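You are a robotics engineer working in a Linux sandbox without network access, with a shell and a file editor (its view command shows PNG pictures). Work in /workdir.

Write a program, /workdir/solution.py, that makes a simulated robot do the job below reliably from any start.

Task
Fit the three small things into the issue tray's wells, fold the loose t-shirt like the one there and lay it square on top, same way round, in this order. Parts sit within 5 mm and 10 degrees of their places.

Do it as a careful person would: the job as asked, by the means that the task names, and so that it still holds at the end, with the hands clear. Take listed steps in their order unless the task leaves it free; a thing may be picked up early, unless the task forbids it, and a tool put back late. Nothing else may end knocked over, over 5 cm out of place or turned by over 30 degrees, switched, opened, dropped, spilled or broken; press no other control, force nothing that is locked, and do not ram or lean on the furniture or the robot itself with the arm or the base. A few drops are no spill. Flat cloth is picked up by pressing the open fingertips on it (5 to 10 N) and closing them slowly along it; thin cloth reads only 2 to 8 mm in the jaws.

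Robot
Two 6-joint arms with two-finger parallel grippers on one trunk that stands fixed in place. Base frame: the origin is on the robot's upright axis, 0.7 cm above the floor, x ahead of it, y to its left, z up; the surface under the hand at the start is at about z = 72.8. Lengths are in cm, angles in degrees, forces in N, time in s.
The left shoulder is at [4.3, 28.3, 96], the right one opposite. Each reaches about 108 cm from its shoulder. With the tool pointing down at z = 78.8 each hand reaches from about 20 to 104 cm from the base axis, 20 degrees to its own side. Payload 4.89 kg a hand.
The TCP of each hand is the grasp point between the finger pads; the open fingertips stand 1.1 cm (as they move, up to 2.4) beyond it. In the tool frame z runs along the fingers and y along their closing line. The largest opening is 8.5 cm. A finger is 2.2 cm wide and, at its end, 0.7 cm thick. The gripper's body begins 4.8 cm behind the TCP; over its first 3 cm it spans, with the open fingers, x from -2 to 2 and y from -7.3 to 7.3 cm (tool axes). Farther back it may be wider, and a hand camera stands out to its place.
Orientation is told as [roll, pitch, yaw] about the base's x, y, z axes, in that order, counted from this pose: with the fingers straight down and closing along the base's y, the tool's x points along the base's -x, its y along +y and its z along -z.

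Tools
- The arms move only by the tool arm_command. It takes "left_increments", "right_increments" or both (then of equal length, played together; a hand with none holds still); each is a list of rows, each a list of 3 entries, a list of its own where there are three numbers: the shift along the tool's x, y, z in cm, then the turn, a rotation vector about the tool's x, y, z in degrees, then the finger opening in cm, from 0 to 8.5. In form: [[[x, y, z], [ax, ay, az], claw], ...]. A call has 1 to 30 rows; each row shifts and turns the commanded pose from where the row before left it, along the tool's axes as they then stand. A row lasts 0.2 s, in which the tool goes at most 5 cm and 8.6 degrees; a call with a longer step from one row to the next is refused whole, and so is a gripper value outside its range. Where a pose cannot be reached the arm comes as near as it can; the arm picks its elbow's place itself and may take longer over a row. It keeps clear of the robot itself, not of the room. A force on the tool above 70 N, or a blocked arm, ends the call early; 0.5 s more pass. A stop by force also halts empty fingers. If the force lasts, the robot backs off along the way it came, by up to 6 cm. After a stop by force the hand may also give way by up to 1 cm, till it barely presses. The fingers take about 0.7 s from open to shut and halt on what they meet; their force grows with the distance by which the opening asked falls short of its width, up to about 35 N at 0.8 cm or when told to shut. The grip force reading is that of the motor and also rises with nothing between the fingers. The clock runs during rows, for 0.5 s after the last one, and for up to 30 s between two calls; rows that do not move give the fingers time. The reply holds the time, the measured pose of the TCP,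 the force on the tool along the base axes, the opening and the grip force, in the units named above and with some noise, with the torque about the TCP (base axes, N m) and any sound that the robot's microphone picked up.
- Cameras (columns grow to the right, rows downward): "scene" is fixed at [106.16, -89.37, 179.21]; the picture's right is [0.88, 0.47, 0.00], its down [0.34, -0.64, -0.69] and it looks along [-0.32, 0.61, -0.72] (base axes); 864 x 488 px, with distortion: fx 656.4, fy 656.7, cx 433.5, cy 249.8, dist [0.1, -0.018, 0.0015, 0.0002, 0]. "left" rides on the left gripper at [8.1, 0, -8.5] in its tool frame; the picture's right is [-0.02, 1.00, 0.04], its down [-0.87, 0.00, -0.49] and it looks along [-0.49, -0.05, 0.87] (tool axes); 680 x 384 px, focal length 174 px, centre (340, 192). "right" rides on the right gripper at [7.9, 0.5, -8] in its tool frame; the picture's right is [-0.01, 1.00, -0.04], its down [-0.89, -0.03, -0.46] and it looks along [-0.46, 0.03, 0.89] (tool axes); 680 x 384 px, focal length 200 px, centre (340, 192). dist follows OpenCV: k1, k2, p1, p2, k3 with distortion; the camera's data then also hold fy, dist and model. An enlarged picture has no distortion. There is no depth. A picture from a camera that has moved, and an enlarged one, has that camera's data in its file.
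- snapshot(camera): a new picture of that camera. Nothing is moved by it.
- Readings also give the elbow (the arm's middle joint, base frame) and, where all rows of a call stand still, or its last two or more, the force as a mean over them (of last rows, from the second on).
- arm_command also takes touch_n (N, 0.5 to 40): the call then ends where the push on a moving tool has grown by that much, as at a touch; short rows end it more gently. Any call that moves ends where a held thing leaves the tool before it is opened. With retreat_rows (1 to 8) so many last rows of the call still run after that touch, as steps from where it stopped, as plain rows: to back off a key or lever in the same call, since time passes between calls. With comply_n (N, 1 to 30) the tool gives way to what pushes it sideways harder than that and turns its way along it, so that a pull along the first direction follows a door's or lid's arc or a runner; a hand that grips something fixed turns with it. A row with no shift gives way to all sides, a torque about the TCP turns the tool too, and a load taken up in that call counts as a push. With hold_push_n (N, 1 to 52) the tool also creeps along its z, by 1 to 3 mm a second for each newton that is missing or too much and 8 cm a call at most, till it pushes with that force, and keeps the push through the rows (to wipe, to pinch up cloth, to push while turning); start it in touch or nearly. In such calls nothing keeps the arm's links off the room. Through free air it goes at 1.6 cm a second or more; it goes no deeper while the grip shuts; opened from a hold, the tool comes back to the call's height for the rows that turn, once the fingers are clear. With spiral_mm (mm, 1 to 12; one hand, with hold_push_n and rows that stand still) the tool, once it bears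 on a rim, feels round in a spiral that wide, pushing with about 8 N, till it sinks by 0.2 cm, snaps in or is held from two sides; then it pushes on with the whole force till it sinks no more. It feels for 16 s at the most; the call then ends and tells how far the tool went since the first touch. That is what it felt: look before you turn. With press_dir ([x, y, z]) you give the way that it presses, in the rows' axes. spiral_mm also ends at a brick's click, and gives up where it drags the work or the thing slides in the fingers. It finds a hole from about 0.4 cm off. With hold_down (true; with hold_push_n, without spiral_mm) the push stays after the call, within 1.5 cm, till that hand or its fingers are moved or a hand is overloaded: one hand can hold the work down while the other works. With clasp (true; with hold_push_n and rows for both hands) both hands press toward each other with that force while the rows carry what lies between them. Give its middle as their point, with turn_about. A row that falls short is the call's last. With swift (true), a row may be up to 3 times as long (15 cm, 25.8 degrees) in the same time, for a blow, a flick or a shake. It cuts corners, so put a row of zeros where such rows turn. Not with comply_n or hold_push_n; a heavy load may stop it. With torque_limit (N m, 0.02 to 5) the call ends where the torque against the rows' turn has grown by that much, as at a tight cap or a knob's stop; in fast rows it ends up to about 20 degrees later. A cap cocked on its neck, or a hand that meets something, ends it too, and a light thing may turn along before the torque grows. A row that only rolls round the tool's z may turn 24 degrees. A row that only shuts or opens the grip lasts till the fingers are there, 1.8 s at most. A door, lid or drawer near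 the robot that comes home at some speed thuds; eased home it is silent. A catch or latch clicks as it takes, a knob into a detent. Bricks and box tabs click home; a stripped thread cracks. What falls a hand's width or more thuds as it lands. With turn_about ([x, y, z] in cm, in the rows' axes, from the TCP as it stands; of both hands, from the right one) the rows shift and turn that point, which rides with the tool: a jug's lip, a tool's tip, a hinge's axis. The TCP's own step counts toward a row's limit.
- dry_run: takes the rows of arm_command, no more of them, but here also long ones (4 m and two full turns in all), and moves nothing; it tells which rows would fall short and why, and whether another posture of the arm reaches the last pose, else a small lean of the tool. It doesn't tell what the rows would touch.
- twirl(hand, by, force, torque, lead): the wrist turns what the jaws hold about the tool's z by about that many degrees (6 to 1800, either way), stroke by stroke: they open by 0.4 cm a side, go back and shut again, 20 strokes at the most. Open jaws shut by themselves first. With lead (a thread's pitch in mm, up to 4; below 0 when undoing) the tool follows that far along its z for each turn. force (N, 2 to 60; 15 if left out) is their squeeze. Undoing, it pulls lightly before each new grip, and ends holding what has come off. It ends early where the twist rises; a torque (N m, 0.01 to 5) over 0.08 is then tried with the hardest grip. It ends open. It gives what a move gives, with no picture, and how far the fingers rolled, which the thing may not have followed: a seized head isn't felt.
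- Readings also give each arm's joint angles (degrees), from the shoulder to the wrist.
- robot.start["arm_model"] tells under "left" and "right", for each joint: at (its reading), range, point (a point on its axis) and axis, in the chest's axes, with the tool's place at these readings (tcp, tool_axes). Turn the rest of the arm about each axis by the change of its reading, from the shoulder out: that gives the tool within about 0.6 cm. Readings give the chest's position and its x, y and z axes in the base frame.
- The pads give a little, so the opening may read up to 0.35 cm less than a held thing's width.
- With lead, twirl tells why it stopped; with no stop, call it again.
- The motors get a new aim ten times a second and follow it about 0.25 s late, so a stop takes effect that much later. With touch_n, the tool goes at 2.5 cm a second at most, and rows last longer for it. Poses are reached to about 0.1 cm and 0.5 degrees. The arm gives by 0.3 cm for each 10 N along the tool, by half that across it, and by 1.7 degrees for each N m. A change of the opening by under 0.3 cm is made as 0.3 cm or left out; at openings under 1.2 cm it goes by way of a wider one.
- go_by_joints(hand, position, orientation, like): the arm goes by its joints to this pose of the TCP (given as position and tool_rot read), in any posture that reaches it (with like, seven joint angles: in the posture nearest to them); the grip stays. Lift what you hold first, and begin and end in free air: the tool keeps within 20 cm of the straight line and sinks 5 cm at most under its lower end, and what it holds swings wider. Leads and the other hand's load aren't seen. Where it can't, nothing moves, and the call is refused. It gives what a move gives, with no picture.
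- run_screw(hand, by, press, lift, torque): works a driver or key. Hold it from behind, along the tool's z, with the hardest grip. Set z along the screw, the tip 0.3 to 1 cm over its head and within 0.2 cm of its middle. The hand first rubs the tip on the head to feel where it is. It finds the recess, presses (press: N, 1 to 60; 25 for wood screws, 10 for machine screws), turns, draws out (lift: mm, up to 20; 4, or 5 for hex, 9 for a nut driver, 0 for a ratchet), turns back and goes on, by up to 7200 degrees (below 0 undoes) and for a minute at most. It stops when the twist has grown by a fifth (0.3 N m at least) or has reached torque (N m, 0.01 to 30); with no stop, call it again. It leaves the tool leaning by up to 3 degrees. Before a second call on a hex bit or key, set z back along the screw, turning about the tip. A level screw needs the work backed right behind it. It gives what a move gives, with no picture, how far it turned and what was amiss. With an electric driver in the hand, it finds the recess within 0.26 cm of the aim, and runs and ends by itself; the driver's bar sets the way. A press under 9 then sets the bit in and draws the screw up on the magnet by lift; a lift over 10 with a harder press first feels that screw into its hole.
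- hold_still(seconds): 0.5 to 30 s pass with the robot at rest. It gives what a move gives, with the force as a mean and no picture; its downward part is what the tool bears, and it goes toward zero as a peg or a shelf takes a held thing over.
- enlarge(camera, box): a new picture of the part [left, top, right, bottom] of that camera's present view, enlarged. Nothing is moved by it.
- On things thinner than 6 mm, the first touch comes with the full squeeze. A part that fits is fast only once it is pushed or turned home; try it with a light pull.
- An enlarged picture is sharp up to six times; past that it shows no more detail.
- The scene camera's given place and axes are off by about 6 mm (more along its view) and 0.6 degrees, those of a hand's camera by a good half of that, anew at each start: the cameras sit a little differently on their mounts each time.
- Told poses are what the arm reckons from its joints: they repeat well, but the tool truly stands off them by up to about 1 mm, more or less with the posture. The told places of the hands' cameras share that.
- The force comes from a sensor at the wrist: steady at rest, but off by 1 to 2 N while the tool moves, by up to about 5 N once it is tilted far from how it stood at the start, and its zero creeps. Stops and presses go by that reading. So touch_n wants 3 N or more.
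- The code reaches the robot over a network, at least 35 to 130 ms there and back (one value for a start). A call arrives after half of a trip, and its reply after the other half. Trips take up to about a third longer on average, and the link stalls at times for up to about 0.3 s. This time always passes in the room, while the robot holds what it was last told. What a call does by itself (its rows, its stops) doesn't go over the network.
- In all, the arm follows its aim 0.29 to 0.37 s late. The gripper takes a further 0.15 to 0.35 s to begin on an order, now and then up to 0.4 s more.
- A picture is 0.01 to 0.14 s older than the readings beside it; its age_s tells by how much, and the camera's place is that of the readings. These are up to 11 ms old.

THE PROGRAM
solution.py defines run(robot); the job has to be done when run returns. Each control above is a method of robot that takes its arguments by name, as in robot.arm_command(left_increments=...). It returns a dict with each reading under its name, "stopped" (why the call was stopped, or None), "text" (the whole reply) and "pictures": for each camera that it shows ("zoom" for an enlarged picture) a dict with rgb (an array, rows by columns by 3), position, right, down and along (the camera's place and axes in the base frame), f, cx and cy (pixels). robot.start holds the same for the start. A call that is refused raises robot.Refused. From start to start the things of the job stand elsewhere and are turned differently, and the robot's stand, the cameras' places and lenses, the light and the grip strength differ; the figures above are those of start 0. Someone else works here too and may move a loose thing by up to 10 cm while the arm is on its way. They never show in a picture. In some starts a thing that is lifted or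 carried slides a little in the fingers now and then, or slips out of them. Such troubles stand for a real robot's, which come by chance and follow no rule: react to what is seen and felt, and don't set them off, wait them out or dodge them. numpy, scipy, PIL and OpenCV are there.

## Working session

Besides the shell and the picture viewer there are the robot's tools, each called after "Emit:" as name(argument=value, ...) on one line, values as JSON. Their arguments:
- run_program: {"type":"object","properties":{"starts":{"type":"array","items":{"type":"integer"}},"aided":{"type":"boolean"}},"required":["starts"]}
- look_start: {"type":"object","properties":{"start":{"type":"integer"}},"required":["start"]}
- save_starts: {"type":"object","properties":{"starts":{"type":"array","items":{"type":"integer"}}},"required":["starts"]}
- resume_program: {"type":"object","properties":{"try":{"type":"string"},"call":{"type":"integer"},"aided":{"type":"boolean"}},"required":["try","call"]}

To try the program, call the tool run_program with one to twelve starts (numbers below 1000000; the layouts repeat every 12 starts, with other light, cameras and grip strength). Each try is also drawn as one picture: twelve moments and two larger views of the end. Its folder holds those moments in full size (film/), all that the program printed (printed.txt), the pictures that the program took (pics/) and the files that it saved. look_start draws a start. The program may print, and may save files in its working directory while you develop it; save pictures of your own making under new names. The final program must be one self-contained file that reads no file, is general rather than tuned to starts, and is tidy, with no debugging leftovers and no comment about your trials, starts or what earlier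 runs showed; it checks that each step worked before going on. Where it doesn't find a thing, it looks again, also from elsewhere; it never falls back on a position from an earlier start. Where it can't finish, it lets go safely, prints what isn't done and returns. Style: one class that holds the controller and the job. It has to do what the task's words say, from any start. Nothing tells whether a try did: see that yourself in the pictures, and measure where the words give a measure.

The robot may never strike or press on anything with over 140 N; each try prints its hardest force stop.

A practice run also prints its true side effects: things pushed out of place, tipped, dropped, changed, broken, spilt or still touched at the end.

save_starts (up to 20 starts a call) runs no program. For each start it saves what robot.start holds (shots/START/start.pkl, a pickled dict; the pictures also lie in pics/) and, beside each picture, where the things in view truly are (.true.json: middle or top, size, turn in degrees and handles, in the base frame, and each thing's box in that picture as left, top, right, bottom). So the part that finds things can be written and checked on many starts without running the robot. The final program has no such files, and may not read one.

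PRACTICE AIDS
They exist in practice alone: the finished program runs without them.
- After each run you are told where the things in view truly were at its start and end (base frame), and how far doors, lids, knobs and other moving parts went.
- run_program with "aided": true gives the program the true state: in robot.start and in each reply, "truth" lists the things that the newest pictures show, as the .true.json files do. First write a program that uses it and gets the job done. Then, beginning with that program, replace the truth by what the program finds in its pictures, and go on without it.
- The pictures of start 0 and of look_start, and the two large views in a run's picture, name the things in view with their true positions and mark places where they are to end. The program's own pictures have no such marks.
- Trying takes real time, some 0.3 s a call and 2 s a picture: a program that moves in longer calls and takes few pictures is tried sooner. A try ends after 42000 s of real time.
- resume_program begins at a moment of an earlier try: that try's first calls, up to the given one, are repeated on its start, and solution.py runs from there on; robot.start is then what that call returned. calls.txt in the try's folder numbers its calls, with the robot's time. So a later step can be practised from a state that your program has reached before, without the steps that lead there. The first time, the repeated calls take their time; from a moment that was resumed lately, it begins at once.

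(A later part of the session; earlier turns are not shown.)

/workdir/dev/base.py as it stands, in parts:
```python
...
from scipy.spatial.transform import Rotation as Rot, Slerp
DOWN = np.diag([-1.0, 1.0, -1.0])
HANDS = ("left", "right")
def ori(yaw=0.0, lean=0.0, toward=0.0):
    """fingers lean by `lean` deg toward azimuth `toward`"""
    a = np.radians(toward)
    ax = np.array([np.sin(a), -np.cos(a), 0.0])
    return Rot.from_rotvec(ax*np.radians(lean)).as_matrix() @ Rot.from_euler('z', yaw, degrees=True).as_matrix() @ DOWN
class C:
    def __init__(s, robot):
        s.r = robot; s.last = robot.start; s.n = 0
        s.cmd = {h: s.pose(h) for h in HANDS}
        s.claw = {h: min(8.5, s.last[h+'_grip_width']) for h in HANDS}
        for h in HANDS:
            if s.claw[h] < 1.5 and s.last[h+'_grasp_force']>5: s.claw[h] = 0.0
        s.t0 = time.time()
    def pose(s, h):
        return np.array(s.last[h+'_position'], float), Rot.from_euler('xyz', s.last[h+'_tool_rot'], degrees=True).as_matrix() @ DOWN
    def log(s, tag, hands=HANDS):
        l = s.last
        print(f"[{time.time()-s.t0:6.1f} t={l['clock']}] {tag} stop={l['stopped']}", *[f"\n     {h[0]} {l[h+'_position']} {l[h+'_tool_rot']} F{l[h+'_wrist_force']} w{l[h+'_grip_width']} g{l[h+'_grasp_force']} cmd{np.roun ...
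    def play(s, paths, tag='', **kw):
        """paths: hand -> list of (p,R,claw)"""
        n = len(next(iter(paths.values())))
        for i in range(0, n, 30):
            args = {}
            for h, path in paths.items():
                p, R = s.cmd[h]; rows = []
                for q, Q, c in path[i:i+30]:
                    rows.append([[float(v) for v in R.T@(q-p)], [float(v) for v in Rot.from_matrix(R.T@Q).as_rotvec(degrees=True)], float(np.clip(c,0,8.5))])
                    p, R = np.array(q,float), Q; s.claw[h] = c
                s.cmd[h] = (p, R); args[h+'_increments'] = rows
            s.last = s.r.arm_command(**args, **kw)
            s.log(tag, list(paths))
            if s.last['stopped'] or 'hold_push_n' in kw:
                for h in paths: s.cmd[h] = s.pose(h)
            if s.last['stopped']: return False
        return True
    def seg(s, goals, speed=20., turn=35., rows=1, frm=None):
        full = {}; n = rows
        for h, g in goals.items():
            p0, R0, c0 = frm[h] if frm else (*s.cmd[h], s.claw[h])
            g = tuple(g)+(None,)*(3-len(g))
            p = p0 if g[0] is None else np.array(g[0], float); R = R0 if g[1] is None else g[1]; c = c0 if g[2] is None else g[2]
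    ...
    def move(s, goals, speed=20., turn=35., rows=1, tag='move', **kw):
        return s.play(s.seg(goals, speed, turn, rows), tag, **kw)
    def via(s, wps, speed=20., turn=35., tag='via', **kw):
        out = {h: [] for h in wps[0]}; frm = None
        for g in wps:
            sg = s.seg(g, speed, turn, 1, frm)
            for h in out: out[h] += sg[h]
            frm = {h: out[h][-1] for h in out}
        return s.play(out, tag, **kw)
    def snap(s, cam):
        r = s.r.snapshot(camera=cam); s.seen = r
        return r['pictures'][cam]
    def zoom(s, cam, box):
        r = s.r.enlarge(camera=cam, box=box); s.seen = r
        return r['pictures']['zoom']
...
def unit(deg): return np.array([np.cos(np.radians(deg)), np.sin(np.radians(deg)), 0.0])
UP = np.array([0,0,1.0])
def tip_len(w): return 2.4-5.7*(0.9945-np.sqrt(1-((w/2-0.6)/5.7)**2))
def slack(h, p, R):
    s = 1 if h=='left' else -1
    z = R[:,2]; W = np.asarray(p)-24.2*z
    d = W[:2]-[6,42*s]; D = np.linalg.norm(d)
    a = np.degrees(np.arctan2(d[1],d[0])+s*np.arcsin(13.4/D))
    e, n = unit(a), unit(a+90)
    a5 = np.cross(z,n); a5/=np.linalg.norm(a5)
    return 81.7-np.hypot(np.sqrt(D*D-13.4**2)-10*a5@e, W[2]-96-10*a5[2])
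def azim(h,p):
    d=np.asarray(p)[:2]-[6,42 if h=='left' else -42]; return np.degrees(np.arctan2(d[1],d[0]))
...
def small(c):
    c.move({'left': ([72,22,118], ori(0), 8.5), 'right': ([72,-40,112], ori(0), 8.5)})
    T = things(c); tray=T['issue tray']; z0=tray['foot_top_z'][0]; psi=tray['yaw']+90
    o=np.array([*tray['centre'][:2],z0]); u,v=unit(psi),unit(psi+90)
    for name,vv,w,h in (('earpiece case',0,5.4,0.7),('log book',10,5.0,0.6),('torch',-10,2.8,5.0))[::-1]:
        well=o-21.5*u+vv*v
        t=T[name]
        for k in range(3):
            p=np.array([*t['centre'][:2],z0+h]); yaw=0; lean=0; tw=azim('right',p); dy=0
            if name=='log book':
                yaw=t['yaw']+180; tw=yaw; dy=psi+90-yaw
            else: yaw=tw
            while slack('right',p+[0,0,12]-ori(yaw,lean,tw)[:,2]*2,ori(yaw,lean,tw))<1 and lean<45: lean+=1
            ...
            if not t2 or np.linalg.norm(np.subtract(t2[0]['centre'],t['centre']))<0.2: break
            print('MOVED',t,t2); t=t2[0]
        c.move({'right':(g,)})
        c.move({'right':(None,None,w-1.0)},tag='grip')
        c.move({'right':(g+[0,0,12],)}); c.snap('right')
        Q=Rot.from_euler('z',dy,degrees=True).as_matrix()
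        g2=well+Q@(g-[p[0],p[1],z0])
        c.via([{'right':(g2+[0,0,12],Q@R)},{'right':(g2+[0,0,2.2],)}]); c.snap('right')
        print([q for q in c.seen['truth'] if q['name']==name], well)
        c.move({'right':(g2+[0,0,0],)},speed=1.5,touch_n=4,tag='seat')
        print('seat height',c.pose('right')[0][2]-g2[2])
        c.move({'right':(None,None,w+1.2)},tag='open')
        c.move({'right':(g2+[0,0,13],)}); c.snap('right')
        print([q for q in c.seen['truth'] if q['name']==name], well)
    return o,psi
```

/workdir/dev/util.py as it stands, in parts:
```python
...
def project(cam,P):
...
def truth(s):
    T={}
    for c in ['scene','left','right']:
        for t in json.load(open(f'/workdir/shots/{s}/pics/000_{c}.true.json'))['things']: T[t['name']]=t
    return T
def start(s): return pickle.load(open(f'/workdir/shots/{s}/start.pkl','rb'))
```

```bash
cd /workdir; cut -c1-330 runs/004_start9/printed.txt | head -60; grep -h MOVED runs/004_*/printed.txt; grep -h -A1 ' grip ' runs/004_*/printed.txt | grep ' r ' | cut -c1-150
```

```text
wall 1799046616.2582524
[   1.1 t=1.6] move stop=None 
     l [71.92, 21.99, 117.97] [0.0, 0.0, 0.0] F[-0.1, -0.4, -0.2] w8.52 g0.1 cmd[ 72.  22. 118.] 
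     r [71.97, -40.04, 111.98] [0.1, 0.0, 0.1] F[-0.4, 0.3, -0.1] w8.52 g0.0 cmd[ 72. -40. 112.]
[   3.9 t=4.1] hover torch stop=None 
     r [85.52, -25.37, 92.47] [-0.1, 0.3, 12.0] F[-0.5, -0.2, 0.5] w5.28 g0.0 cmd[ 85.6  -25.4   92.57]
[   5.5 t=5.6] move stop=None 
     r [85.54, -25.4, 80.53] [0.0, 0.1, 12.0] F[0.0, -0.1, -0.2] w5.28 g0.0 cmd[ 85.6  -25.4   80.57]
[   7.5 t=8.0] grip stop=None 
     r [85.55, -25.4, 80.5] [0.0, 0.1, 12.0] F[0.1, 0.0, 0.2] w2.6 g40.5 cmd[ 85.6  -25.4   80.57]
[   9.2 t=9.4] move stop=None 
     r [85.55, -25.42, 92.48] [0.0, 0.2, 12.0] F[0.0, -0.3, -1.5] w2.6 g41.5 cmd[ 85.6  -25.4   92.57]
[  13.4 t=12.9] via stop=None 
     r [62.13, -55.76, 82.71] [0.0, 0.1, 12.0] F[-0.4, 0.1, -0.7] w2.6 g41.2 cmd[ 62.24 -55.71  82.77]
[{'name': 'torch', 'centre': [62.2, -55.7, 80.0], 'size': [3.6, 3.6, 9.3], 'yaw': -62.0, 'tilt': 0, 'foot_top_z': [75.3, 84.6]}] [ 62.24156431 -55.70527063  73.2       ]
[  15.7 t=14.6] seat stop=stopped in row 5 (right hand): the force on the tool changed by as much as was asked; the commanded pose now lies on the row's line, as far along as the tool got 
     r [62.12, -55.77, 82.08] [0.0, 0.1, 12.0] F[-0.2, 0.4, 0.6] w2.6 g41.0 cmd[ 62.24 -55.71  80.57]
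seat height 1.505069576191005
[  17.7 t=16.2] open stop=None 
     r [62.11, -55.77, 82.08] [0.0, 0.1, 12.0] F[-0.3, 0.3, 0.3] w4.0 g0.9 cmd[ 62.12 -55.77  82.08]
[  19.1 t=17.5] move stop=None 
     r [62.24, -55.67, 93.57] [0.0, 0.1, 12.0] F[-0.3, -0.4, 0.0] w4.0 g0.1 cmd[ 62.24 -55.71  93.57]
[{'name': 'torch', 'centre': [62.7, -62.5, 76.2], 'size': [3.6, 3.6, 9.3], 'yaw': 19.0, 'tilt': 97, 'foot_top_z': [73.4, 78.9]}] [ 62.24156431 -55.70527063  73.2       ]
[  22.6 t=22.2] hover log book stop=None 
     r [68.91, 16.45, 88.65] [0.1, -4.3, 49.5] F[-0.2, 0.2, 0.0] w7.04 g0.0 cmd[69.39 24.65 87.99]
[  30.5 t=23.7] move stop=None 
     r [68.86, 16.39, 76.68] [0.3, -4.5, 49.4] F[-0.2, -0.5, 0.3] w7.56 g0.1 cmd[69.39 24.65 75.99]
[  39.8 t=25.3] grip stop=None 
     r [68.86, 16.39, 76.66] [0.3, -4.5, 49.4] F[-0.2, -0.4, 0.3] w4.04 g0.0 cmd[69.39 24.65 75.99]
[  40.7 t=26.7] move stop=None 
     r [68.93, 16.42, 88.64] [0.3, -4.5, 49.4] F[0.1, -0.1, -0.2] w4.04 g0.0 cmd[69.39 24.65 87.99]
[  44.5 t=31.4] via stop=None 
     r [59.4, -43.72, 79.09] [0.7, -4.6, 78.4] F[0.5, -0.3, 0.1] w4.04 g0.0 cmd[ 64.66 -36.04  78.19]
[{'name': 'log book', 'centre': [69.5, 24.8, 74.1], 'size': [7.5, 5.0, 1.8], 'yaw': -126.0, 'tilt': 0, 'foot_top_z': [73.2, 75.0]}] [ 64.67895117 -35.8543476   73.2       ]
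[  46.7 t=33.9] seat stop=None 
     r [59.37, -43.73, 77.04] [0.6, -4.6, 78.4] F[0.0, -0.3, -0.1] w4.04 g0.1 cmd[ 64.66 -36.04  75.99]
seat height 1.046778682234205
[  47.7 t=35.4] open stop=None 
     r [59.37, -43.73, 77.04] [0.6, -4.6, 78.4] F[-0.1, -0.2, 0.0] w6.24 g0.1 cmd[ 64.66 -36.04  75.99]
[  48.8 t=37.0] move stop=None 
     r [59.5, -43.64, 90.06] [0.6, -4.6, 78.4] F[-0.3, -0.6, -0.1] w6.24 g0.0 cmd[ 64.66 -36.04  88.99]
[{'name': 'log book', 'centre': [69.5, 24.8, 74.1], 'size': [7.5, 5.0, 1.8], 'yaw': -126.0, 'tilt': 0, 'foot_top_z': [73.2, 75.0]}] [ 64.67895117 -35.8543476   73.2       ]
[  51.5 t=40.2] hover earpiece case stop=None 
     r [90.36, -36.29, 88.62] [-0.2, -0.3, 5.6] F[-0.2, -0.2, -0.2] w7.96 g0.1 cmd[ 94.87 -26.31  87.95]
[  53.9 t=41.7] move stop=None 
     r [90.27, -36.39, 76.68] [-0.2, -0.4, 5.7] F[-0.9, 0.1, 1.5] w7.96 g0.7 cmd[ 94.87 -26.31  75.95]
[  60.0 t=43.3] grip stop=None 
     r [90.3, -36.39, 76.71] [-0.3, -0.4, 5.7] F[-0.2, -1.8, 2.4] w4.48 g0.7 cmd[ 94.87 -26.31  75.95]
[  64.0 t=44.7] move stop=None 
     r [90.35, -36.27, 88.63] [-0.2, -0.4, 5.7] F[-0.1, 0.0, -0.1] w4.44 g0.0 cmd[ 94.87 -26.31  87.95]
[  66.7 t=48.2] via stop=None 
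     r [57.5, -53.33, 79.23] [-0.1, -0.4, 5.7] F[-0.6, -0.3, 0.3] w4.44 g0.0 cmd[ 63.43 -45.79  78.15]
[{'name': 'earpiece case', 'centre': [94.9, -26.3, 74.4], 'size': [5.4, 5.4, 2.4], 'yaw': -85.0, 'tilt': 0, 'foot_top_z': [73.2, 75.6]}] [ 63.46025774 -45.77980912  73.2       ]
[  68.7 t=50.7] seat stop=None 
     r [57.52, -53.33, 77.0] [-0.2, -0.4, 5.7] F[-0.2, 0.1, 0.6] w4.44 g0.0 cmd[ 63.43 -45.79  75.95]
seat height 1.0507050738697359
[  69.8 t=52.0] open stop=None 
     r [57.51, -53.33, 77.0] [-0.2, -0.4, 5.7] F[-0.1, -0.1, 0.5] w6.64 g0.2 cmd[ 63.43 -45.79  75.95]
[  70.8 t=53.6] move stop=None 
     r [57.61, -53.31, 90.02] [-0.2, -0.4, 5.7] F[-0.2, -0.5, -0.4] w6.64 g0.0 cmd[ 63.43 -45.79  88.95]
     r [80.33, -20.1, 81.6] [0.1, -0.1, 16.3] F[0.3, 0.0, 0.6] w2.67 g42.7 cmd[ 80.3  -20.1   81.57]
     r [65.35, 26.12, 76.84] [-0.2, -2.1, 82.9] F[-0.1, -0.1, 0.8] w5.01 g36.7 cmd[65.39 26.13 76.94]
     r [93.37, -15.67, 77.13] [-0.2, -3.1, 16.4] F[0.0, 0.1, 0.2] w5.28 g42.5 cmd[ 93.3  -15.53  76.99]
     r [92.05, -15.7, 80.33] [0.1, -1.8, 16.9] F[0.0, -0.3, 0.4] w2.68 g35.7 cmd[ 92.02 -15.62  80.31]
     r [67.35, 30.2, 75.91] [0.1, -25.1, 113.1] F[0.8, -0.6, 0.0] w5.0 g40.3 cmd[67.45 30.18 75.87]
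     r [91.8, -23.43, 75.55] [0.3, 0.4, 12.5] F[0.0, 0.1, 0.4] w5.28 g35.9 cmd[ 91.8  -23.4   75.63]
     r [83.68, -13.37, 81.13] [0.2, 0.1, 20.5] F[-0.1, 0.1, 0.6] w2.69 g25.5 cmd[ 83.7  -13.4   81.07]
     r [64.23, 28.73, 76.24] [0.0, -7.9, 112.7] F[-0.1, -0.1, 0.6] w4.99 g28.7 cmd[63.91 28.83 76.54]
     r [90.98, -9.81, 76.46] [0.3, -2.8, 20.7] F[0.1, -0.4, 0.2] w5.4 g27.0 cmd[91.   -9.74 76.49]
     r [86.09, -20.87, 80.02] [0.1, 0.1, 14.6] F[0.4, -0.1, 0.6] w2.62 g31.2 cmd[ 86.1  -20.9   79.97]
     r [65.34, 28.98, 75.41] [-0.2, -9.1, 102.1] F[0.6, -1.0, 0.4] w4.99 g28.0 cmd[65.47 28.98 75.45]
     r [95.07, -19.59, 75.53] [-0.1, -4.1, 14.1] F[0.0, 0.3, 0.6] w5.41 g26.5 cmd[ 95.06 -19.63  75.4 ]
     r [93.05, -14.73, 80.27] [0.0, -5.2, 17.2] F[0.5, 0.3, 0.4] w2.68 g22.8 cmd[ 93.   -14.66  80.26]
     r [65.94, 18.54, 75.52] [0.3, -0.3, 103.3] F[0.5, -1.2, 1.2] w5.0 g25.4 cmd[66.4  18.5  75.51]
     r [87.76, -23.65, 75.47] [-0.3, 0.2, 12.6] F[-0.1, 0.0, 0.5] w5.28 g27.8 cmd[ 87.8  -23.5   75.53]
     r [85.55, -25.4, 80.5] [0.0, 0.1, 12.0] F[0.1, 0.0, 0.2] w2.6 g40.5 cmd[ 85.6  -25.4   80.57]
     r [68.86, 16.39, 76.66] [0.3, -4.5, 49.4] F[-0.2, -0.4, 0.3] w4.04 g0.0 cmd[69.39 24.65 75.99]
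     r [90.3, -36.39, 76.71] [-0.3, -0.4, 5.7] F[-0.2, -1.8, 2.4] w4.48 g0.7 cmd[ 94.87 -26.31  75.95]
```

Emit:
save_starts(starts=[20,21,22,23,24,25,26,27,28,29,30,31,32,33,34,35,36,37,38,39])

```text
shots/20: start.pkl, pics/000_scene.true.json, pics/000_right.true.json, pics/000_left.true.json
shots/21: start.pkl, pics/000_scene.true.json, pics/000_right.true.json, pics/000_left.true.json
shots/22: start.pkl, pics/000_scene.true.json, pics/000_right.true.json, pics/000_left.true.json
shots/23: start.pkl, pics/000_scene.true.json, pics/000_right.true.json, pics/000_left.true.json
shots/24: start.pkl, pics/000_scene.true.json, pics/000_right.true.json, pics/000_left.true.json
shots/25: start.pkl, pics/000_scene.true.json, pics/000_right.true.json, pics/000_left.true.json
shots/26: start.pkl, pics/000_scene.true.json, pics/000_right.true.json, pics/000_left.true.json
shots/27: start.pkl, pics/000_scene.true.json, pics/000_right.true.json, pics/000_left.true.json
shots/28: start.pkl, pics/000_scene.true.json, pics/000_right.true.json, pics/000_left.true.json
shots/29: start.pkl, pics/000_scene.true.json, pics/000_right.true.json, pics/000_left.true.json
shots/30: start.pkl, pics/000_scene.true.json, pics/000_right.true.json, pics/000_left.true.json
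shots/31: start.pkl, pics/000_scene.true.json, pics/000_right.true.json, pics/000_left.true.json
shots/32: start.pkl, pics/000_scene.true.json, pics/000_right.true.json, pics/000_left.true.json
shots/33: start.pkl, pics/000_scene.true.json, pics/000_right.true.json, pics/000_left.true.json
shots/34: start.pkl, pics/000_scene.true.json, pics/000_right.true.json, pics/000_left.true.json
shots/35: start.pkl, pics/000_scene.true.json, pics/000_right.true.json, pics/000_left.true.json
shots/36: start.pkl, pics/000_scene.true.json, pics/000_right.true.json, pics/000_left.true.json
shots/37: start.pkl, pics/000_scene.true.json, pics/000_right.true.json, pics/000_left.true.json
shots/38: start.pkl, pics/000_scene.true.json, pics/000_right.true.json, pics/000_left.true.json
shots/39: start.pkl, pics/000_scene.true.json, pics/000_right.true.json, pics/000_left.true.json
```

Emit:
save_starts(starts=[40,41,42,43,44,45,46,47,48,49,50,51,52,53,54,55,56,57,58,59])

```text
shots/40: start.pkl, pics/000_scene.true.json, pics/000_right.true.json, pics/000_left.true.json
shots/41: start.pkl, pics/000_scene.true.json, pics/000_right.true.json, pics/000_left.true.json
shots/42: start.pkl, pics/000_scene.true.json, pics/000_right.true.json, pics/000_left.true.json
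shots/43: start.pkl, pics/000_scene.true.json, pics/000_right.true.json, pics/000_left.true.json
shots/44: start.pkl, pics/000_scene.true.json, pics/000_right.true.json, pics/000_left.true.json
shots/45: start.pkl, pics/000_scene.true.json, pics/000_right.true.json, pics/000_left.true.json
shots/46: start.pkl, pics/000_scene.true.json, pics/000_right.true.json, pics/000_left.true.json
shots/47: start.pkl, pics/000_scene.true.json, pics/000_right.true.json, pics/000_left.true.json
shots/48: start.pkl, pics/000_scene.true.json, pics/000_right.true.json, pics/000_left.true.json
shots/49: start.pkl, pics/000_scene.true.json, pics/000_right.true.json, pics/000_left.true.json
shots/50: start.pkl, pics/000_scene.true.json, pics/000_right.true.json, pics/000_left.true.json
shots/51: start.pkl, pics/000_scene.true.json, pics/000_right.true.json, pics/000_left.true.json
shots/52: start.pkl, pics/000_scene.true.json, pics/000_right.true.json, pics/000_left.true.json
shots/53: start.pkl, pics/000_scene.true.json, pics/000_right.true.json, pics/000_left.true.json
shots/54: start.pkl, pics/000_scene.true.json, pics/000_right.true.json, pics/000_left.true.json
shots/55: start.pkl, pics/000_scene.true.json, pics/000_right.true.json, pics/000_left.true.json
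shots/56: start.pkl, pics/000_scene.true.json, pics/000_right.true.json, pics/000_left.true.json
shots/57: start.pkl, pics/000_scene.true.json, pics/000_right.true.json, pics/000_left.true.json
shots/58: start.pkl, pics/000_scene.true.json, pics/000_right.true.json, pics/000_left.true.json
shots/59: start.pkl, pics/000_scene.true.json, pics/000_right.true.json, pics/000_left.true.json
```

```bash
cd /workdir/dev && python3 -c "
from util import *
from base import unit
for s in range(60):
    T=truth(s); d=start(s); cam=d['pictures']['scene']; t=T['issue tray']
    sh=T['yellow t-shirt']; oc=np.array(sh['own_corners']); h=oc[0]-oc[1]; psi=np.degrees(np.arctan2(h[1],h[0]))-90
    o=np.array([*t['centre'][:2],t['foot_top_z'][0]]); u,v=unit(psi),unit(psi+90)
    def cov(u0,u1,v0,v1):
        P=np.array([o+a*u+b*v for a in np.linspace(u0,u1,12) for b in np.linspace(v0,v1,12)]); q=project(cam,P)
        return np.mean((q[:,0]>0)&(q[:,0]<864)&(q[:,1]>0)&(q[:,1]<488))
    f=lambda p:np.round([(np.array(p)-o)@u,(np.array(p)-o)@v],1).tolist()
    print(s,s%12,cam['position'],cam['f'],'shirt %.2f pile %.2f'%(cov(-28,10,20,95),cov(-13,22,-14,14)),[T[n]['tilt'] for n in('torch','log book','earpiece case') if n in T], (round(psi,1),[f(p) for p in oc],f(sh['neck'])) if s<12 else '')
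"
```

```text
0 0 [106.16 -89.37 179.21] 656.4 shirt 1.00 pile 0.39 [0, 0, 0] (np.float64(-5.7), [[16.5, 85.9], [16.5, 36.2], [-17.0, 21.3], [10.2, 87.8]], [8.8, 49.4])
1 1 [116.41 -42.15 156.02] 545.6 shirt 0.99 pile 0.27 [0, 0, 0] (np.float64(-2.3), [[16.5, 85.9], [16.5, 36.2], [-17.1, 21.3], [10.1, 87.9]], [8.7, 49.4])
2 2 [110.25 -70.74 141.06] 570.6 shirt 1.00 pile 0.23 [0, 0, 0] (np.float64(-8.8), [[16.6, 86.0], [16.6, 36.3], [-17.0, 21.5], [10.2, 87.9]], [8.9, 49.4])
3 3 [ 83.39  49.36 162.18] 418.9 shirt 0.85 pile 1.00 [0, 0, 0] (np.float64(-4.0), [[16.6, 86.0], [16.6, 36.2], [-16.9, 21.4], [10.3, 87.8]], [8.9, 49.3])
4 4 [114.01  40.08 155.06] 568.5 shirt 0.69 pile 1.00 [0, 0, 0] (np.float64(-1.3), [[16.6, 85.9], [16.6, 36.2], [-17.0, 21.3], [10.3, 87.7]], [8.8, 49.3])
5 5 [119.52  19.39 142.29] 544.3 shirt 0.70 pile 1.00 [0, 0, 0] (np.float64(-8.7), [[16.5, 86.0], [16.5, 36.2], [-17.0, 21.4], [10.2, 87.8]], [8.9, 49.3])
6 6 [115.33 -47.37 153.4 ] 549.3 shirt 1.00 pile 0.33 [0, 0, 0] (np.float64(-3.3), [[16.6, 85.9], [16.6, 36.2], [-17.0, 21.3], [10.3, 87.9]], [8.8, 49.3])
7 7 [113.05 -69.05 137.51] 576.6 shirt 1.00 pile 0.23 [0, 0, 0] (np.float64(-3.2), [[16.6, 86.0], [16.6, 36.2], [-16.9, 21.4], [10.3, 87.8]], [8.8, 49.4])
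8 8 [ 97.51 -79.39 140.66] 548.8 shirt 1.00 pile 0.31 [0, 0, 0] (np.float64(-6.9), [[16.4, 86.0], [16.4, 36.2], [-17.0, 21.3], [10.1, 87.9]], [8.7, 49.3])
9 9 [110.34 -72.92 190.44] 666.4 shirt 1.00 pile 0.35 [0, 0, 0] (np.float64(-6.6), [[16.6, 86.1], [16.6, 36.2], [-17.0, 21.4], [10.2, 87.8]], [8.8, 49.4])
10 10 [ 95.74 -68.09 149.92] 471.3 shirt 1.00 pile 0.40 [0, 0, 0] (np.float64(-3.5), [[16.7, 86.0], [16.7, 36.2], [-16.9, 21.4], [10.3, 87.8]], [8.9, 49.3])
11 11 [109.62 -58.87 142.73] 531.1 shirt 1.00 pile 0.31 [0, 0, 0] (np.float64(2.5), [[16.6, 85.9], [16.6, 36.2], [-17.0, 21.4], [10.3, 87.8]], [8.9, 49.4])
12 0 [105.1   39.72 161.65] 488.6 shirt 0.78 pile 1.00 [0, 0, 0] 
13 1 [109.97 -67.48 138.89] 573.8 shirt 1.00 pile 0.24 [0, 0, 0] 
14 2 [ 93.61  45.2  151.71] 493.6 shirt 0.72 pile 1.00 [0, 0, 0] 
Traceback (most recent call last):
  File "<string>", line 5, in <module>
    T=truth(s); d=start(s); cam=d['pictures']['scene']; t=T['issue tray']
                                                          ~^^^^^^^^^^^^^^
KeyError: 'issue tray'
```

```bash
cd /workdir/dev && python3 -c "
from util import *
from base import unit
for s in range(12,60):
    T=truth(s%12); T2=truth(s); d=start(s); cam=d['pictures']['scene']; t=T['issue tray']
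    sh=T['yellow t-shirt']; oc=np.array(sh['own_corners']); h=oc[0]-oc[1]; psi=np.degrees(np.arctan2(h[1],h[0]))-90
    o=np.array([*t['centre'][:2],t['foot_top_z'][0]]); u,v=unit(psi),unit(psi+90)
    def cov(u0,u1,v0,v1):
        P=np.array([o+a*u+b*v for a in np.linspace(u0,u1,12) for b in np.linspace(v0,v1,12)]); q=project(cam,P)
        return np.mean((q[:,0]>0)&(q[:,0]<864)&(q[:,1]>0)&(q[:,1]<488))
    print(s,s%12,np.round(cam['position']),'shirt %.2f pile %.2f'%(cov(-28,10,20,95),cov(-13,22,-14,14)),max(np.abs(np.subtract(T[n]['centre'],T2[n]['centre'])).max().round(1) for n in T if n in T2), end=' | ' if s%2==0 else '\n')
"
```

```text
12 0 [105.  40. 162.] shirt 0.78 pile 1.00 0.0 | 13 1 [110. -67. 139.] shirt 1.00 pile 0.24 0.1
14 2 [ 94.  45. 152.] shirt 0.72 pile 1.00 0.1 | 15 3 [ 81. -71. 154.] shirt 1.00 pile 0.57 0.0
16 4 [121. -25. 162.] shirt 1.00 pile 0.63 0.0 | 17 5 [101.  37. 142.] shirt 0.64 pile 1.00 0.0
18 6 [115. -49. 153.] shirt 1.00 pile 0.33 0.0 | 19 7 [ 93. -70. 150.] shirt 1.00 pile 0.29 0.0
20 8 [ 87.  46. 151.] shirt 0.70 pile 1.00 0.0 | 21 9 [104.  45. 154.] shirt 0.73 pile 1.00 0.0
22 10 [108.  40. 158.] shirt 0.75 pile 1.00 0.0 | 23 11 [110. -34. 161.] shirt 1.00 pile 0.33 0.0
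24 0 [ 72.  45. 173.] shirt 0.83 pile 1.00 0.0 | 25 1 [112. -41. 160.] shirt 0.99 pile 0.25 0.0
26 2 [107.  45. 144.] shirt 0.68 pile 1.00 0.1 | 27 3 [104. -76. 139.] shirt 1.00 pile 0.28 0.1
28 4 [108. -53. 156.] shirt 1.00 pile 0.39 0.0 | 29 5 [ 36. -88. 133.] shirt 1.00 pile 0.47 0.0
30 6 [117. -18. 161.] shirt 0.91 pile 0.67 0.0 | 31 7 [ 91.  54. 154.] shirt 0.78 pile 1.00 0.1
32 8 [107. -49. 161.] shirt 1.00 pile 0.38 0.0 | 33 9 [125.  34. 147.] shirt 0.69 pile 1.00 0.0
34 10 [ 21. -68. 136.] shirt 1.00 pile 0.85 0.0 | 35 11 [114. -58. 140.] shirt 1.00 pile 0.26 0.0
36 0 [101. -76. 142.] shirt 1.00 pile 0.31 0.0 | 37 1 [104.  60. 137.] shirt 0.67 pile 1.00 0.0
38 2 [112.  62. 177.] shirt 0.76 pile 1.00 0.0 | 39 3 [111.  43. 156.] shirt 0.78 pile 1.00 0.1
40 4 [114. -34. 164.] shirt 1.00 pile 0.51 0.0 | 41 5 [106. -74. 141.] shirt 1.00 pile 0.26 0.0
42 6 [103. -65. 148.] shirt 1.00 pile 0.37 0.0 | 43 7 [ 84.  55. 162.] shirt 0.79 pile 1.00 0.1
44 8 [ 68.  59. 138.] shirt 0.75 pile 1.00 0.0 | 45 9 [ 81.  47. 160.] shirt 0.78 pile 1.00 0.0
46 10 [116. -62. 142.] shirt 0.99 pile 0.21 0.0 | 47 11 [ 99. -51. 157.] shirt 1.00 pile 0.44 0.0
48 0 [101.  55. 151.] shirt 0.76 pile 1.00 0.0 | 49 1 [  86. -108.  158.] shirt 1.00 pile 0.67 0.0
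50 2 [106. -50. 161.] shirt 1.00 pile 0.40 0.1 | 51 3 [ 77. -74. 151.] shirt 1.00 pile 0.56 0.0
52 4 [102. -62. 153.] shirt 1.00 pile 0.43 0.0 | 53 5 [114. -20. 160.] shirt 0.71 pile 0.81 0.0
54 6 [ 89.  57. 139.] shirt 0.67 pile 1.00 0.0 | 55 7 [ 96. -57. 160.] shirt 1.00 pile 0.46 0.0
56 8 [109. -75. 137.] shirt 1.00 pile 0.22 0.0 | 57 9 [123.  30. 152.] shirt 0.67 pile 1.00 0.0
58 10 [112.  61. 188.] shirt 0.79 pile 1.00 0.0 | 59 11 [ 78.  72. 136.] shirt 0.71 pile 1.00 0.0
```

```bash
cd /workdir && python3 - <<'EOF'
s=open('dev/base.py').read()
s=s.replace('''DOWN = np.diag''','''import builtins
def print(*a, **k):
    with open('log.txt','a') as f: builtins.print(*a, **k, file=f)
DOWN = np.diag''',1)
s=s.replace('''            s.log(tag, list(paths))
            if s.last['stopped'] or 'hold_push_n' in kw:
                for h in paths: s.cmd[h] = s.pose(h)
''','''            s.log(tag, list(paths))
            note = s.last['text'].split('chest axes')[1].split('\\n')[1:]
            if note and not s.last['stopped']: print('     NOTE', note)
            for h in paths:
                p, R = s.pose(h)
                if s.last['stopped'] or 'hold_push_n' in kw or np.linalg.norm(p-s.cmd[h][0]) > 1.0:
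                    far = Rot.from_matrix(R@s.cmd[h][1].T).magnitude() > 0.025
                    s.cmd[h] = (p, R if far else s.cmd[h][1])
''')
s=s.replace("('earpiece case',0,","('earpiece case',-1,").replace("('torch',-10,","('torch',-11,")
s=s.replace("""    o=np.array([*tray""","""    oc=np.array(T['yellow t-shirt']['own_corners']); hh=oc[0]-oc[1]; psi=np.degrees(np.arctan2(hh[1],hh[0]))-90
    c.move({'left': ([55,60,110],)})
    o=np.array([*tray""")
s=s.replace("print([q for q in c.seen['truth'] if q['name']==name], well)","print([(q['centre'],q['yaw'],q['tilt']) for q in c.seen['truth'] if q['name']==name], well)")
s+='''
class K(C):
    def frame(s,o,psi):
        s.o,s.psi=np.array(o),psi; s.u,s.v=unit(psi),unit(psi+90); s.st={}
    def W(s,u,v,z=0): return s.o+u*s.u+v*s.v+z*UP
    def L(s,p):
        d=np.asarray(p)-s.o; return np.stack([d@s.u,d@s.v,d@UP],-1)
    def fit(s,h,tip,yaw,w,along=False,lean=0,margin=1.2):
        tw=azim(h,tip)
        if along: tw = yaw if np.cos(np.radians(tw-yaw))>0 else yaw+180
        top = 50 if tip[2]<s.o[2]+10 else 80
        best=None
        for l in np.arange(lean,top+.1,0.5):
            R=ori(yaw,l,tw); p=tip-R[:,2]*tip_len(w)+UP*1.1*np.sin(np.radians(l)); k=slack(h,p,R)
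            if best is None or k>best[0]: best=(k,p,R)
            if k>margin: break
        if best[0]<0.2: print('UNREACH',h,tip,best[0])
        return best[1:]
    def pinch(s,pts,w=3.5,rows=4,push=7,top=0.3,lean={},high=10):
        """pts: hand -> (u,v,yaw rel. to table)"""
        G={h:s.fit(h,s.W(u,v,top+0.5),y+s.psi,w,True,lean.get(h,0),0.8) for h,(u,v,y) in pts.items()}
        s.via([{h:(p+UP*high,R,w) for h,(p,R) in G.items()},{h:(p,R,w) for h,(p,R) in G.items()}],speed=24,turn=42,tag='to pinch')
        kw={}
        if len(G)==1:
            R=next(iter(G.values()))[1]; kw['press_dir']=[float(x) for x in R.T@-UP]
        s.play({h:[(p,R,w)]*4+[(p,R,w*(1-k/rows)) for k in range(1,rows+1)] for h,(p,R) in G.items()},'pinch',hold_push_n=push,**kw)
        for h,(u,v,y) in pts.items(): s.st[h]=np.array([u,v,top,y])
    def carry(s,wps,speed=20,tag='carry',hold=0,lean={}):
        out=[]
        for g in wps:
            n=max(1,int(max(np.linalg.norm(np.array(g[h][:3])-s.st[h][:3]) for h in g)/(speed*.2)/2+.5))
            for k in range(1,n+1):
                q={}
                for h in g:
                    a=s.st[h]+(np.array(g[h][:4])-s.st[h])*k/n
                    w=g[h][4] if len(g[h])>4 else None
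                    q[h]=(*s.fit(h,s.W(*a[:3]),a[3]+s.psi,0,lean=lean.get(h,0)),w)
                out.append(q)
            for h in g: s.st[h]=np.array(g[h][:4],float)
        s.via(out+[out[-1]]*hold,speed=min(24.5,speed*1.3),turn=42,tag=tag)
    def let_go(s,hands,w=3.0,up=12):
        P={h:s.cmd[h] for h in hands}
        s.play({h:[(p,R,w)]+[(p+UP*up*k/4,R,w) for k in range(1,5)] for h,(p,R) in P.items()},'let go')
    def see(s,tag):
        s.snap('scene')
        for t in s.seen.get('truth', []):
            if t['name']=='yellow t-shirt':
                r=dict(oc=s.L(t['own_corners']),neck=s.L(t['neck']),co=s.L(t['corners']))
                print('  SEE',tag,{k:np.round(v,1).tolist() for k,v in r.items()},'top',round(t['top_z']-s.o[2],1),t['lies_open'],{k:v for k,v in t.items() if k not in('name','box','own_corners','neck','corners','top_z','lies_open','centre')}); return r
    def over(s,tag):
        s.move({'left':(s.W(-24,60,42),ori(s.psi),8.5),'right':(s.W(-24,10,36),ori(s.psi),8.5)},speed=24,turn=42,tag='over')
        s.zoom('left',[100,0,580,271]); return s.see(tag)
'''
open('dev/base.py','w').write(s)
EOF
cat > dev/e3.py <<'EOF'
VAR={0:{},25:dict(w=2.5,rows=3),51:dict(w=5,rows=5),16:dict(tip=True),32:dict(drag=22),9:dict(span=2.0),10:dict(high=True),47:{}}
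def spread(c,V):
    w,rows=V.get('w',3.5),V.get('rows',4)
    t=c.see('start'); oc=t['oc']; l=oc[3]-oc[2]; l[2]=0; l/=np.linalg.norm(l); up=np.array([l[1],-l[0],0])
    mid=(oc[2]+oc[3])/2
    a,b=(35,17) if V.get('tip') else (20,7.2)
    p=mid-a*l+(16.5-b)*up; yaw=np.degrees(np.arctan2(up[1],up[0]))
    c.move({'right':(c.W(-24,0,30),ori(0),w)},speed=24,turn=42)
    c.pinch({'left':(p[0],p[1],yaw)},w,rows,top=0.6)
    c.carry([{'left':(p[0]-6,p[1]+6,12,yaw+10)},{'left':(-24,68,22,yaw+60)}],speed=24)
    t=c.see('shoulder up'); oc=t['oc']; l=oc[0]-oc[1]; l[2]=0; l/=np.linalg.norm(l); dn=np.array([l[1],-l[0],0])
    for back in np.arange(2.0,12,.5):
        q=oc[1]+2.3*l-back*dn
        if np.linalg.norm(c.W(*q)[:2]-[6,-42])<104.5: break
    y=azim('right',c.W(*q))-c.psi
    c.pinch({'right':(q[0],q[1],y)},w,rows)
    c.see('hem pinched')
    D=(70-back-b if not V.get('tip') else 15+42-back)-2+V.get('span',0); vr=23+back; vl=vr+D
    ex=13 if V.get('tip') else 0
    c.carry([{'left':(-24,72,30,80),'right':(-5,34,25,-40)}],speed=24); c.see('lift')
    H=62 if V.get('high') else 40
    c.carry([{'left':(-30,vl,H,90),'right':(-30,vr,H,-85)}],speed=24); c.see('spread')
    c.carry([{'left':(-45,vl,H,90),'right':(-45,vr,H,-85)}],speed=24,hold=2); c.see('hang')
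    d=V.get('drag',10)
    c.carry([{'left':(-38+ex,vl,d,90),'right':(-38,vr,d,-85)},{'left':(-d+4+ex,vl,d,90),'right':(-d+7,vr,d,-85)},{'left':(2+ex,vl,1.5,90),'right':(5,vr,1.5,-85)}],speed=22); c.see('laid')
    c.let_go(HANDS)
    return c.over('S1')
def sides(c,V,t):
    w,rows=V.get('w',3.5),V.get('rows',4)
    q=t['oc'][1]+[-12,2,0]; p=t['neck']+[13,-2.5,0]
    c.pinch({'left':(p[0],p[1],90),'right':(q[0],q[1],-90)},w,rows)
    vl,vr=p[1]+0.3,q[1]-0.3
    both=lambda u,z:{'left':(u,vl,z,90),'right':(u,vr,z,-90)}
    c.carry([both(-8,25)],speed=22); c.see('half up')
    c.carry([both(-4,50),both(5,54)],speed=20,hold=2); c.see('up')
    c.carry([both(-8,43),both(-25,26)],speed=15); c.see('flap laid')
    c.carry([both(-12,17)],speed=15); c.see('half laid')
    c.carry([both(-3,8),both(1,2)],speed=15); c.see('laid')
    c.let_go(HANDS)
    return c.over('S2')
def run(robot):
    n=int(os.getcwd().split('start')[-1]); V=VAR[n]
    c = K(robot); c.frame(*small(c))
    t=spread(c,V)
    if t['oc'][1][0]<-5 or t['neck'][1]<75: return
    t=sides(c,V,t)
EOF
cat dev/base.py dev/e3.py > solution.py
cat > dev/fake.py <<'EOF'
"""Kinematic stand-in that checks row limits and syntax before a real try."""
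import numpy as np, pickle, sys, os
from scipy.spatial.transform import Rotation as Rot
sys.path.insert(0,'/workdir/dev')
import util
D=np.diag([-1.,1,-1])
class Fake:
    class Refused(Exception): pass
    def __init__(s,n):
        s.start=util.start(n); s.T=list(util.truth(n%12).values()); s.start['truth']=s.T; s.t=0
        s.P={h:(np.array(s.start[h+'_position']),D.copy()) for h in('left','right')}; s.w={'left':8.5,'right':8.5}
    def reply(s):
        r=dict(s.start); r['clock']=round(s.t,1)
        for h,(p,R) in s.P.items():
            r[h+'_position']=list(np.round(p,2).tolist()); r[h+'_tool_rot']=np.round(Rot.from_matrix(R@D).as_euler('xyz',degrees=True),1).tolist(); r[h+'_grip_width']=max(s.w[h],.28)
        r['pictures']=dict(r['pictures'],zoom=r['pictures']['left']); return r
    def arm_command(s,left_increments=None,right_increments=None,**k):
        m=3 if k.get('swift') else 1
        if left_increments and right_increments: assert len(left_increments)==len(right_increments)
        for h,rows in(('left',left_increments),('right',right_increments)):
            if not rows: continue
            assert len(rows)<=30; p,R=s.P[h]; n=len(rows)
            for d,w,c in rows:
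                assert np.linalg.norm(d)<=5*m and np.linalg.norm(w)<=8.6*m and 0<=c<=8.5,(d,w,c)
                p=p+R@d; R=R@Rot.from_rotvec(w,degrees=True).as_matrix(); s.w[h]=c
            s.P[h]=(p,R)
        s.t+=n*.2+.6; return s.reply()
    def snapshot(s,**k): return s.reply()
    enlarge=hold_still=snapshot
if __name__=='__main__':
    for n in map(int,sys.argv[1:]):
        d=f'/tmp/fake/x_start{n}'; os.makedirs(d,exist_ok=True); os.chdir(d); open('log.txt','w')
        g={}; exec(compile(open('/workdir/solution.py').read().replace(': return\n',': pass\n'),'/workdir/solution.py','exec'),g); f=Fake(n); g['run'](f); print(n,'ok',round(f.t,1),[l.strip() for l in open('log.txt') if 'UNREACH' in l][:5])
EOF
python3 dev/fake.py 0 25 51 16 32 9 10 47
```

```text
0 ok 104.6 ['UNREACH left [111.39049973  -2.76845018  73.6       ] -17.74997486412802']
25 ok 102.4 ['UNREACH left [110.18896457   4.07930599  75.        ] -13.969184594846723']
51 ok 105.4 ['UNREACH left [112.09226235  -2.10705505  74.3       ] -17.734632107560174']
16 ok 104.6 ['UNREACH left [111.54149863   2.71295619  73.4       ] -15.279453233533829']
32 ok 103.6 ['UNREACH left [109.40373199  -8.24919004  74.4       ] -17.620077454210644']
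9 ok 103.4 ['UNREACH left [111.82866967  -4.2707307   74.        ] -18.830264590859912']
10 ok 106.6 ['UNREACH left [111.12574991  -0.67874048  73.7       ] -16.27134313011136']
47 ok 102.6 ['UNREACH left [110.49783803  11.27733547  74.5       ] -11.636729435950869']
```

Emit:
run_program(starts=[0,25,51,16,32,9,10,47], aided=true)

```text
start 0: the program ran to its end; ended at 125 s after 78 calls; force stops 0; side effects: none; picture: runs/007_start0/film.png
truly, at the start (base frame, cm): log book middle [69.2, 30.0, 73.7], turned -82.0 degrees; earpiece case middle [94.9, -23.9, 74.0], turned -130.0 degrees; torch middle [85.1, -25.2, 77.5], turned -109.0 degrees; yellow t-shirt middle [86.3, 11.0, 73.3], its own corners (two of the hem, then the upper outer ends) [[110.0, 36.6, 73.0], [105.1, -12.9, 73.0], [70.3, -24.4, 73.1], [103.9, 39.1, 73.1]], the middle of its top edge [98.7, 1.0, 73.4], 61% lying open; issue tray middle [85.1, -47.3, 73.9], turned -96.0 degrees
truly, at the end (base frame, cm): log book middle [64.6, -35.3, 74.3], turned -96.0 degrees; earpiece case middle [63.6, -46.2, 74.6], turned -128.0 degrees; torch middle [62.6, -56.0, 78.1], turned -109.0 degrees; yellow t-shirt middle [80.0, 9.3, 73.6], its own corners (two of the hem, then the upper outer ends) [[67.3, -28.1, 74.8], [74.4, -23.1, 73.0], [72.7, 33.5, 74.1], [89.8, 20.9, 72.9]], the middle of its top edge [82.8, 39.3, 73.0], 48% lying open; issue tray middle [85.1, -47.3, 73.9], turned -96.0 degrees

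start 25: the program ran to its end; ended at 126 s after 78 calls; force stops 0; side effects: none; picture: runs/007_start25/film.png
truly, at the start (base frame, cm): log book middle [65.4, 26.2, 75.1], turned -97.0 degrees; earpiece case middle [93.4, -15.5, 75.4], turned -85.0 degrees; torch middle [80.3, -20.1, 78.8], turned -106.0 degrees; yellow t-shirt middle [84.3, 16.3, 74.7], its own corners (two of the hem, then the upper outer ends) [[106.5, 43.3, 74.4], [104.5, -6.4, 74.4], [70.4, -19.9, 74.5], [100.2, 45.5, 74.5]], the middle of its top edge [97.3, 7.1, 74.8], 61% lying open; issue tray middle [86.6, -41.9, 75.3], turned -92.0 degrees
truly, at the end (base frame, cm): log book middle [65.4, -31.1, 75.7], turned -92.0 degrees; earpiece case middle [65.1, -42.1, 76.0], turned -87.0 degrees; torch middle [64.6, -52.0, 79.4], turned -106.0 degrees; yellow t-shirt middle [81.6, -12.8, 76.3], its own corners (two of the hem, then the upper outer ends) [[86.0, -17.1, 75.6], [78.9, -15.8, 77.9], [94.9, -10.1, 74.3], [60.2, -27.1, 76.1]], the middle of its top edge [77.9, 3.5, 74.4], 34% lying open; issue tray middle [86.6, -41.9, 75.3], turned -92.0 degrees

start 51: the program ran to its end; ended at 129 s after 78 calls; force stops 0; side effects: none; picture: runs/007_start51/film.png
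truly, at the start (base frame, cm): log book middle [70.0, 30.8, 74.4], turned -92.0 degrees; earpiece case middle [93.0, -20.7, 74.7], turned -58.0 degrees; torch middle [85.4, -22.4, 78.1], turned -106.0 degrees; yellow t-shirt middle [86.6, 10.9, 73.9], its own corners (two of the hem, then the upper outer ends) [[109.6, 37.3, 73.7], [106.1, -12.4, 73.7], [71.6, -24.8, 73.8], [103.4, 39.6, 73.8]], the middle of its top edge [99.3, 1.3, 74.1], 61% lying open; issue tray middle [87.0, -47.3, 74.6], turned -94.0 degrees
truly, at the end (base frame, cm): log book middle [66.3, -35.8, 75.0], turned -94.0 degrees; earpiece case middle [65.6, -46.8, 75.3], turned -61.0 degrees; torch middle [64.8, -56.6, 78.7], turned -106.0 degrees; yellow t-shirt middle [80.2, 9.2, 74.2], its own corners (two of the hem, then the upper outer ends) [[66.7, -28.2, 73.6], [79.3, -24.0, 73.6], [72.7, 32.0, 74.3], [86.8, 20.7, 73.6]], the middle of its top edge [82.9, 39.3, 73.7], 51% lying open; issue tray middle [87.0, -47.3, 74.6], turned -94.0 degrees

start 16: the program ran to its end; ended at 125 s after 78 calls; force stops 0; side effects: none; picture: runs/007_start16/film.png
truly, at the start (base frame, cm): log book middle [65.4, 29.3, 73.5], turned -78.0 degrees; earpiece case middle [95.2, -19.6, 73.8], turned -79.0 degrees; torch middle [86.1, -20.9, 77.3], turned -125.0 degrees; yellow t-shirt middle [85.5, 14.5, 73.1], its own corners (two of the hem, then the upper outer ends) [[107.2, 41.9, 72.8], [106.1, -7.8, 72.8], [72.2, -21.9, 72.9], [100.9, 43.9, 72.9]], the middle of its top edge [98.6, 5.5, 73.2], 61% lying open; issue tray middle [88.7, -43.6, 73.7], turned -91.0 degrees; folded yellow t-shirt middle [93.3, -43.7, 74.0]
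truly, at the end (base frame, cm): log book middle [67.4, -33.2, 74.1], turned -91.0 degrees; earpiece case middle [67.2, -44.2, 74.4], turned -79.0 degrees; torch middle [66.9, -54.2, 77.9], turned -122.0 degrees; yellow t-shirt middle [78.5, 16.0, 73.6], its own corners (two of the hem, then the upper outer ends) [[62.9, -5.3, 73.4], [79.0, -14.9, 73.7], [70.4, 39.5, 73.2], [87.0, 27.2, 72.7]], the middle of its top edge [79.1, 44.8, 72.8], 42% lying open; issue tray middle [88.7, -43.6, 73.7], turned -91.0 degrees

start 32: the program ran to its end; ended at 106 s after 62 calls; force stops 0; side effects: staff tee on the floor; picture: runs/007_start32/film.png
truly, at the start (base frame, cm): log book middle [66.2, 16.4, 74.5], turned -117.0 degrees; earpiece case middle [83.2, -26.8, 74.8], turned -80.0 degrees; torch middle [91.2, -20.8, 78.2], turned -84.0 degrees; yellow t-shirt middle [84.6, 6.1, 74.0], its own corners (two of the hem, then the upper outer ends) [[108.9, 31.3, 73.7], [102.9, -18.1, 73.7], [67.9, -28.9, 73.9], [102.8, 33.9, 73.9]], the middle of its top edge [96.8, -4.2, 74.2], 61% lying open; issue tray middle [82.2, -52.1, 74.7], turned -97.0 degrees
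truly, at the end (base frame, cm): log book middle [62.1, -39.5, 75.1], turned -97.0 degrees; earpiece case middle [60.7, -50.5, 75.4], turned -80.0 degrees; torch middle [59.5, -60.4, 78.8], turned -84.0 degrees; yellow t-shirt middle [50.0, -20.9, 2.8], its own corners (two of the hem, then the upper outer ends) [[51.9, -36.7, 1.0], [34.3, -16.7, 0.2], [62.0, -25.7, 0.2], [46.2, -25.1, 0.2]], the middle of its top edge [57.7, -13.1, 0.2], 20% lying open; issue tray middle [82.2, -52.1, 74.7], turned -97.0 degrees

start 9: the program ran to its end; ended at 123 s after 78 calls; force stops 0; side effects: none; picture: runs/007_start9/film.png
truly, at the start (base frame, cm): log book middle [69.5, 24.8, 74.1], turned -126.0 degrees; earpiece case middle [94.9, -26.3, 74.4], turned -85.0 degrees; torch middle [85.6, -25.4, 77.8], turned -62.0 degrees; yellow t-shirt middle [87.0, 9.9, 73.6], its own corners (two of the hem, then the upper outer ends) [[111.1, 35.2, 73.3], [105.4, -14.3, 73.3], [70.4, -25.2, 73.4], [105.0, 37.7, 73.4]], the middle of its top edge [99.2, -0.3, 73.8], 61% lying open; issue tray middle [84.8, -48.4, 74.3], turned -97.0 degrees; folded yellow t-shirt middle [89.4, -48.9, 74.5]
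truly, at the end (base frame, cm): log book middle [64.6, -35.9, 74.7], turned -97.0 degrees; earpiece case middle [63.3, -47.0, 75.0], turned -85.0 degrees; torch middle [62.2, -56.8, 78.4], turned -62.0 degrees; yellow t-shirt middle [80.4, 9.9, 73.9], its own corners (two of the hem, then the upper outer ends) [[67.3, -26.0, 73.3], [77.7, -23.6, 73.3], [73.9, 32.9, 74.1], [90.2, 23.0, 73.3]], the middle of its top edge [84.2, 39.6, 73.3], 49% lying open; issue tray middle [84.8, -48.4, 74.3], turned -97.0 degrees

start 10: the program ran to its end; ended at 127 s after 78 calls; force stops 0; side effects: none; picture: runs/007_start10/film.png
truly, at the start (base frame, cm): log book middle [67.1, 31.0, 73.8], turned -67.0 degrees; earpiece case middle [91.8, -23.4, 74.1], turned -97.0 degrees; torch middle [92.1, -15.6, 77.5], turned -111.0 degrees; yellow t-shirt middle [85.5, 12.1, 73.3], its own corners (two of the hem, then the upper outer ends) [[108.2, 38.7, 73.0], [105.2, -11.0, 73.0], [70.8, -23.7, 73.2], [102.0, 40.9, 73.2]], the middle of its top edge [98.3, 2.6, 73.5], 61% lying open; issue tray middle [86.4, -46.1, 74.0], turned -94.0 degrees; folded yellow t-shirt middle [91.0, -46.4, 74.2]
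truly, at the end (base frame, cm): log book middle [65.4, -34.7, 74.4], turned -94.0 degrees; earpiece case middle [64.8, -45.8, 74.7], turned -94.0 degrees; torch middle [64.4, -55.7, 78.1], turned -111.0 degrees; yellow t-shirt middle [78.9, 11.7, 73.7], its own corners (two of the hem, then the upper outer ends) [[71.5, -25.8, 73.0], [81.8, -22.4, 73.0], [71.2, 33.2, 73.6], [89.5, 27.1, 73.0]], the middle of its top edge [81.4, 41.9, 73.0], 49% lying open; issue tray middle [86.4, -46.1, 74.0], turned -94.0 degrees

start 47: the program ran to its end; ended at 123 s after 78 calls; force stops 0; side effects: none; picture: runs/007_start47/film.png
truly, at the start (base frame, cm): log book middle [63.8, 29.1, 74.6], turned -67.0 degrees; earpiece case middle [91.1, -9.7, 74.9], turned -97.0 degrees; torch middle [83.7, -13.4, 78.4], turned -67.0 degrees; yellow t-shirt middle [83.7, 21.4, 74.2], its own corners (two of the hem, then the upper outer ends) [[103.5, 50.1, 73.9], [105.7, 0.4, 73.9], [72.8, -15.9, 74.0], [97.1, 51.7, 74.0]], the middle of its top edge [97.4, 13.2, 74.3], 61% lying open; issue tray middle [90.7, -36.5, 74.8], turned -88.0 degrees
truly, at the end (base frame, cm): log book middle [68.8, -27.4, 75.2], turned -88.0 degrees; earpiece case middle [69.1, -38.4, 75.5], turned -91.0 degrees; torch middle [69.7, -48.4, 79.0], turned -67.0 degrees; yellow t-shirt middle [77.3, 20.2, 74.4], its own corners (two of the hem, then the upper outer ends) [[78.2, -16.9, 73.9], [85.6, -13.4, 73.9], [67.8, 40.1, 74.3], [88.3, 36.9, 73.8]], the middle of its top edge [75.3, 50.1, 73.9], 47% lying open; issue tray middle [90.7, -36.5, 74.8], turned -88.0 degrees
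```

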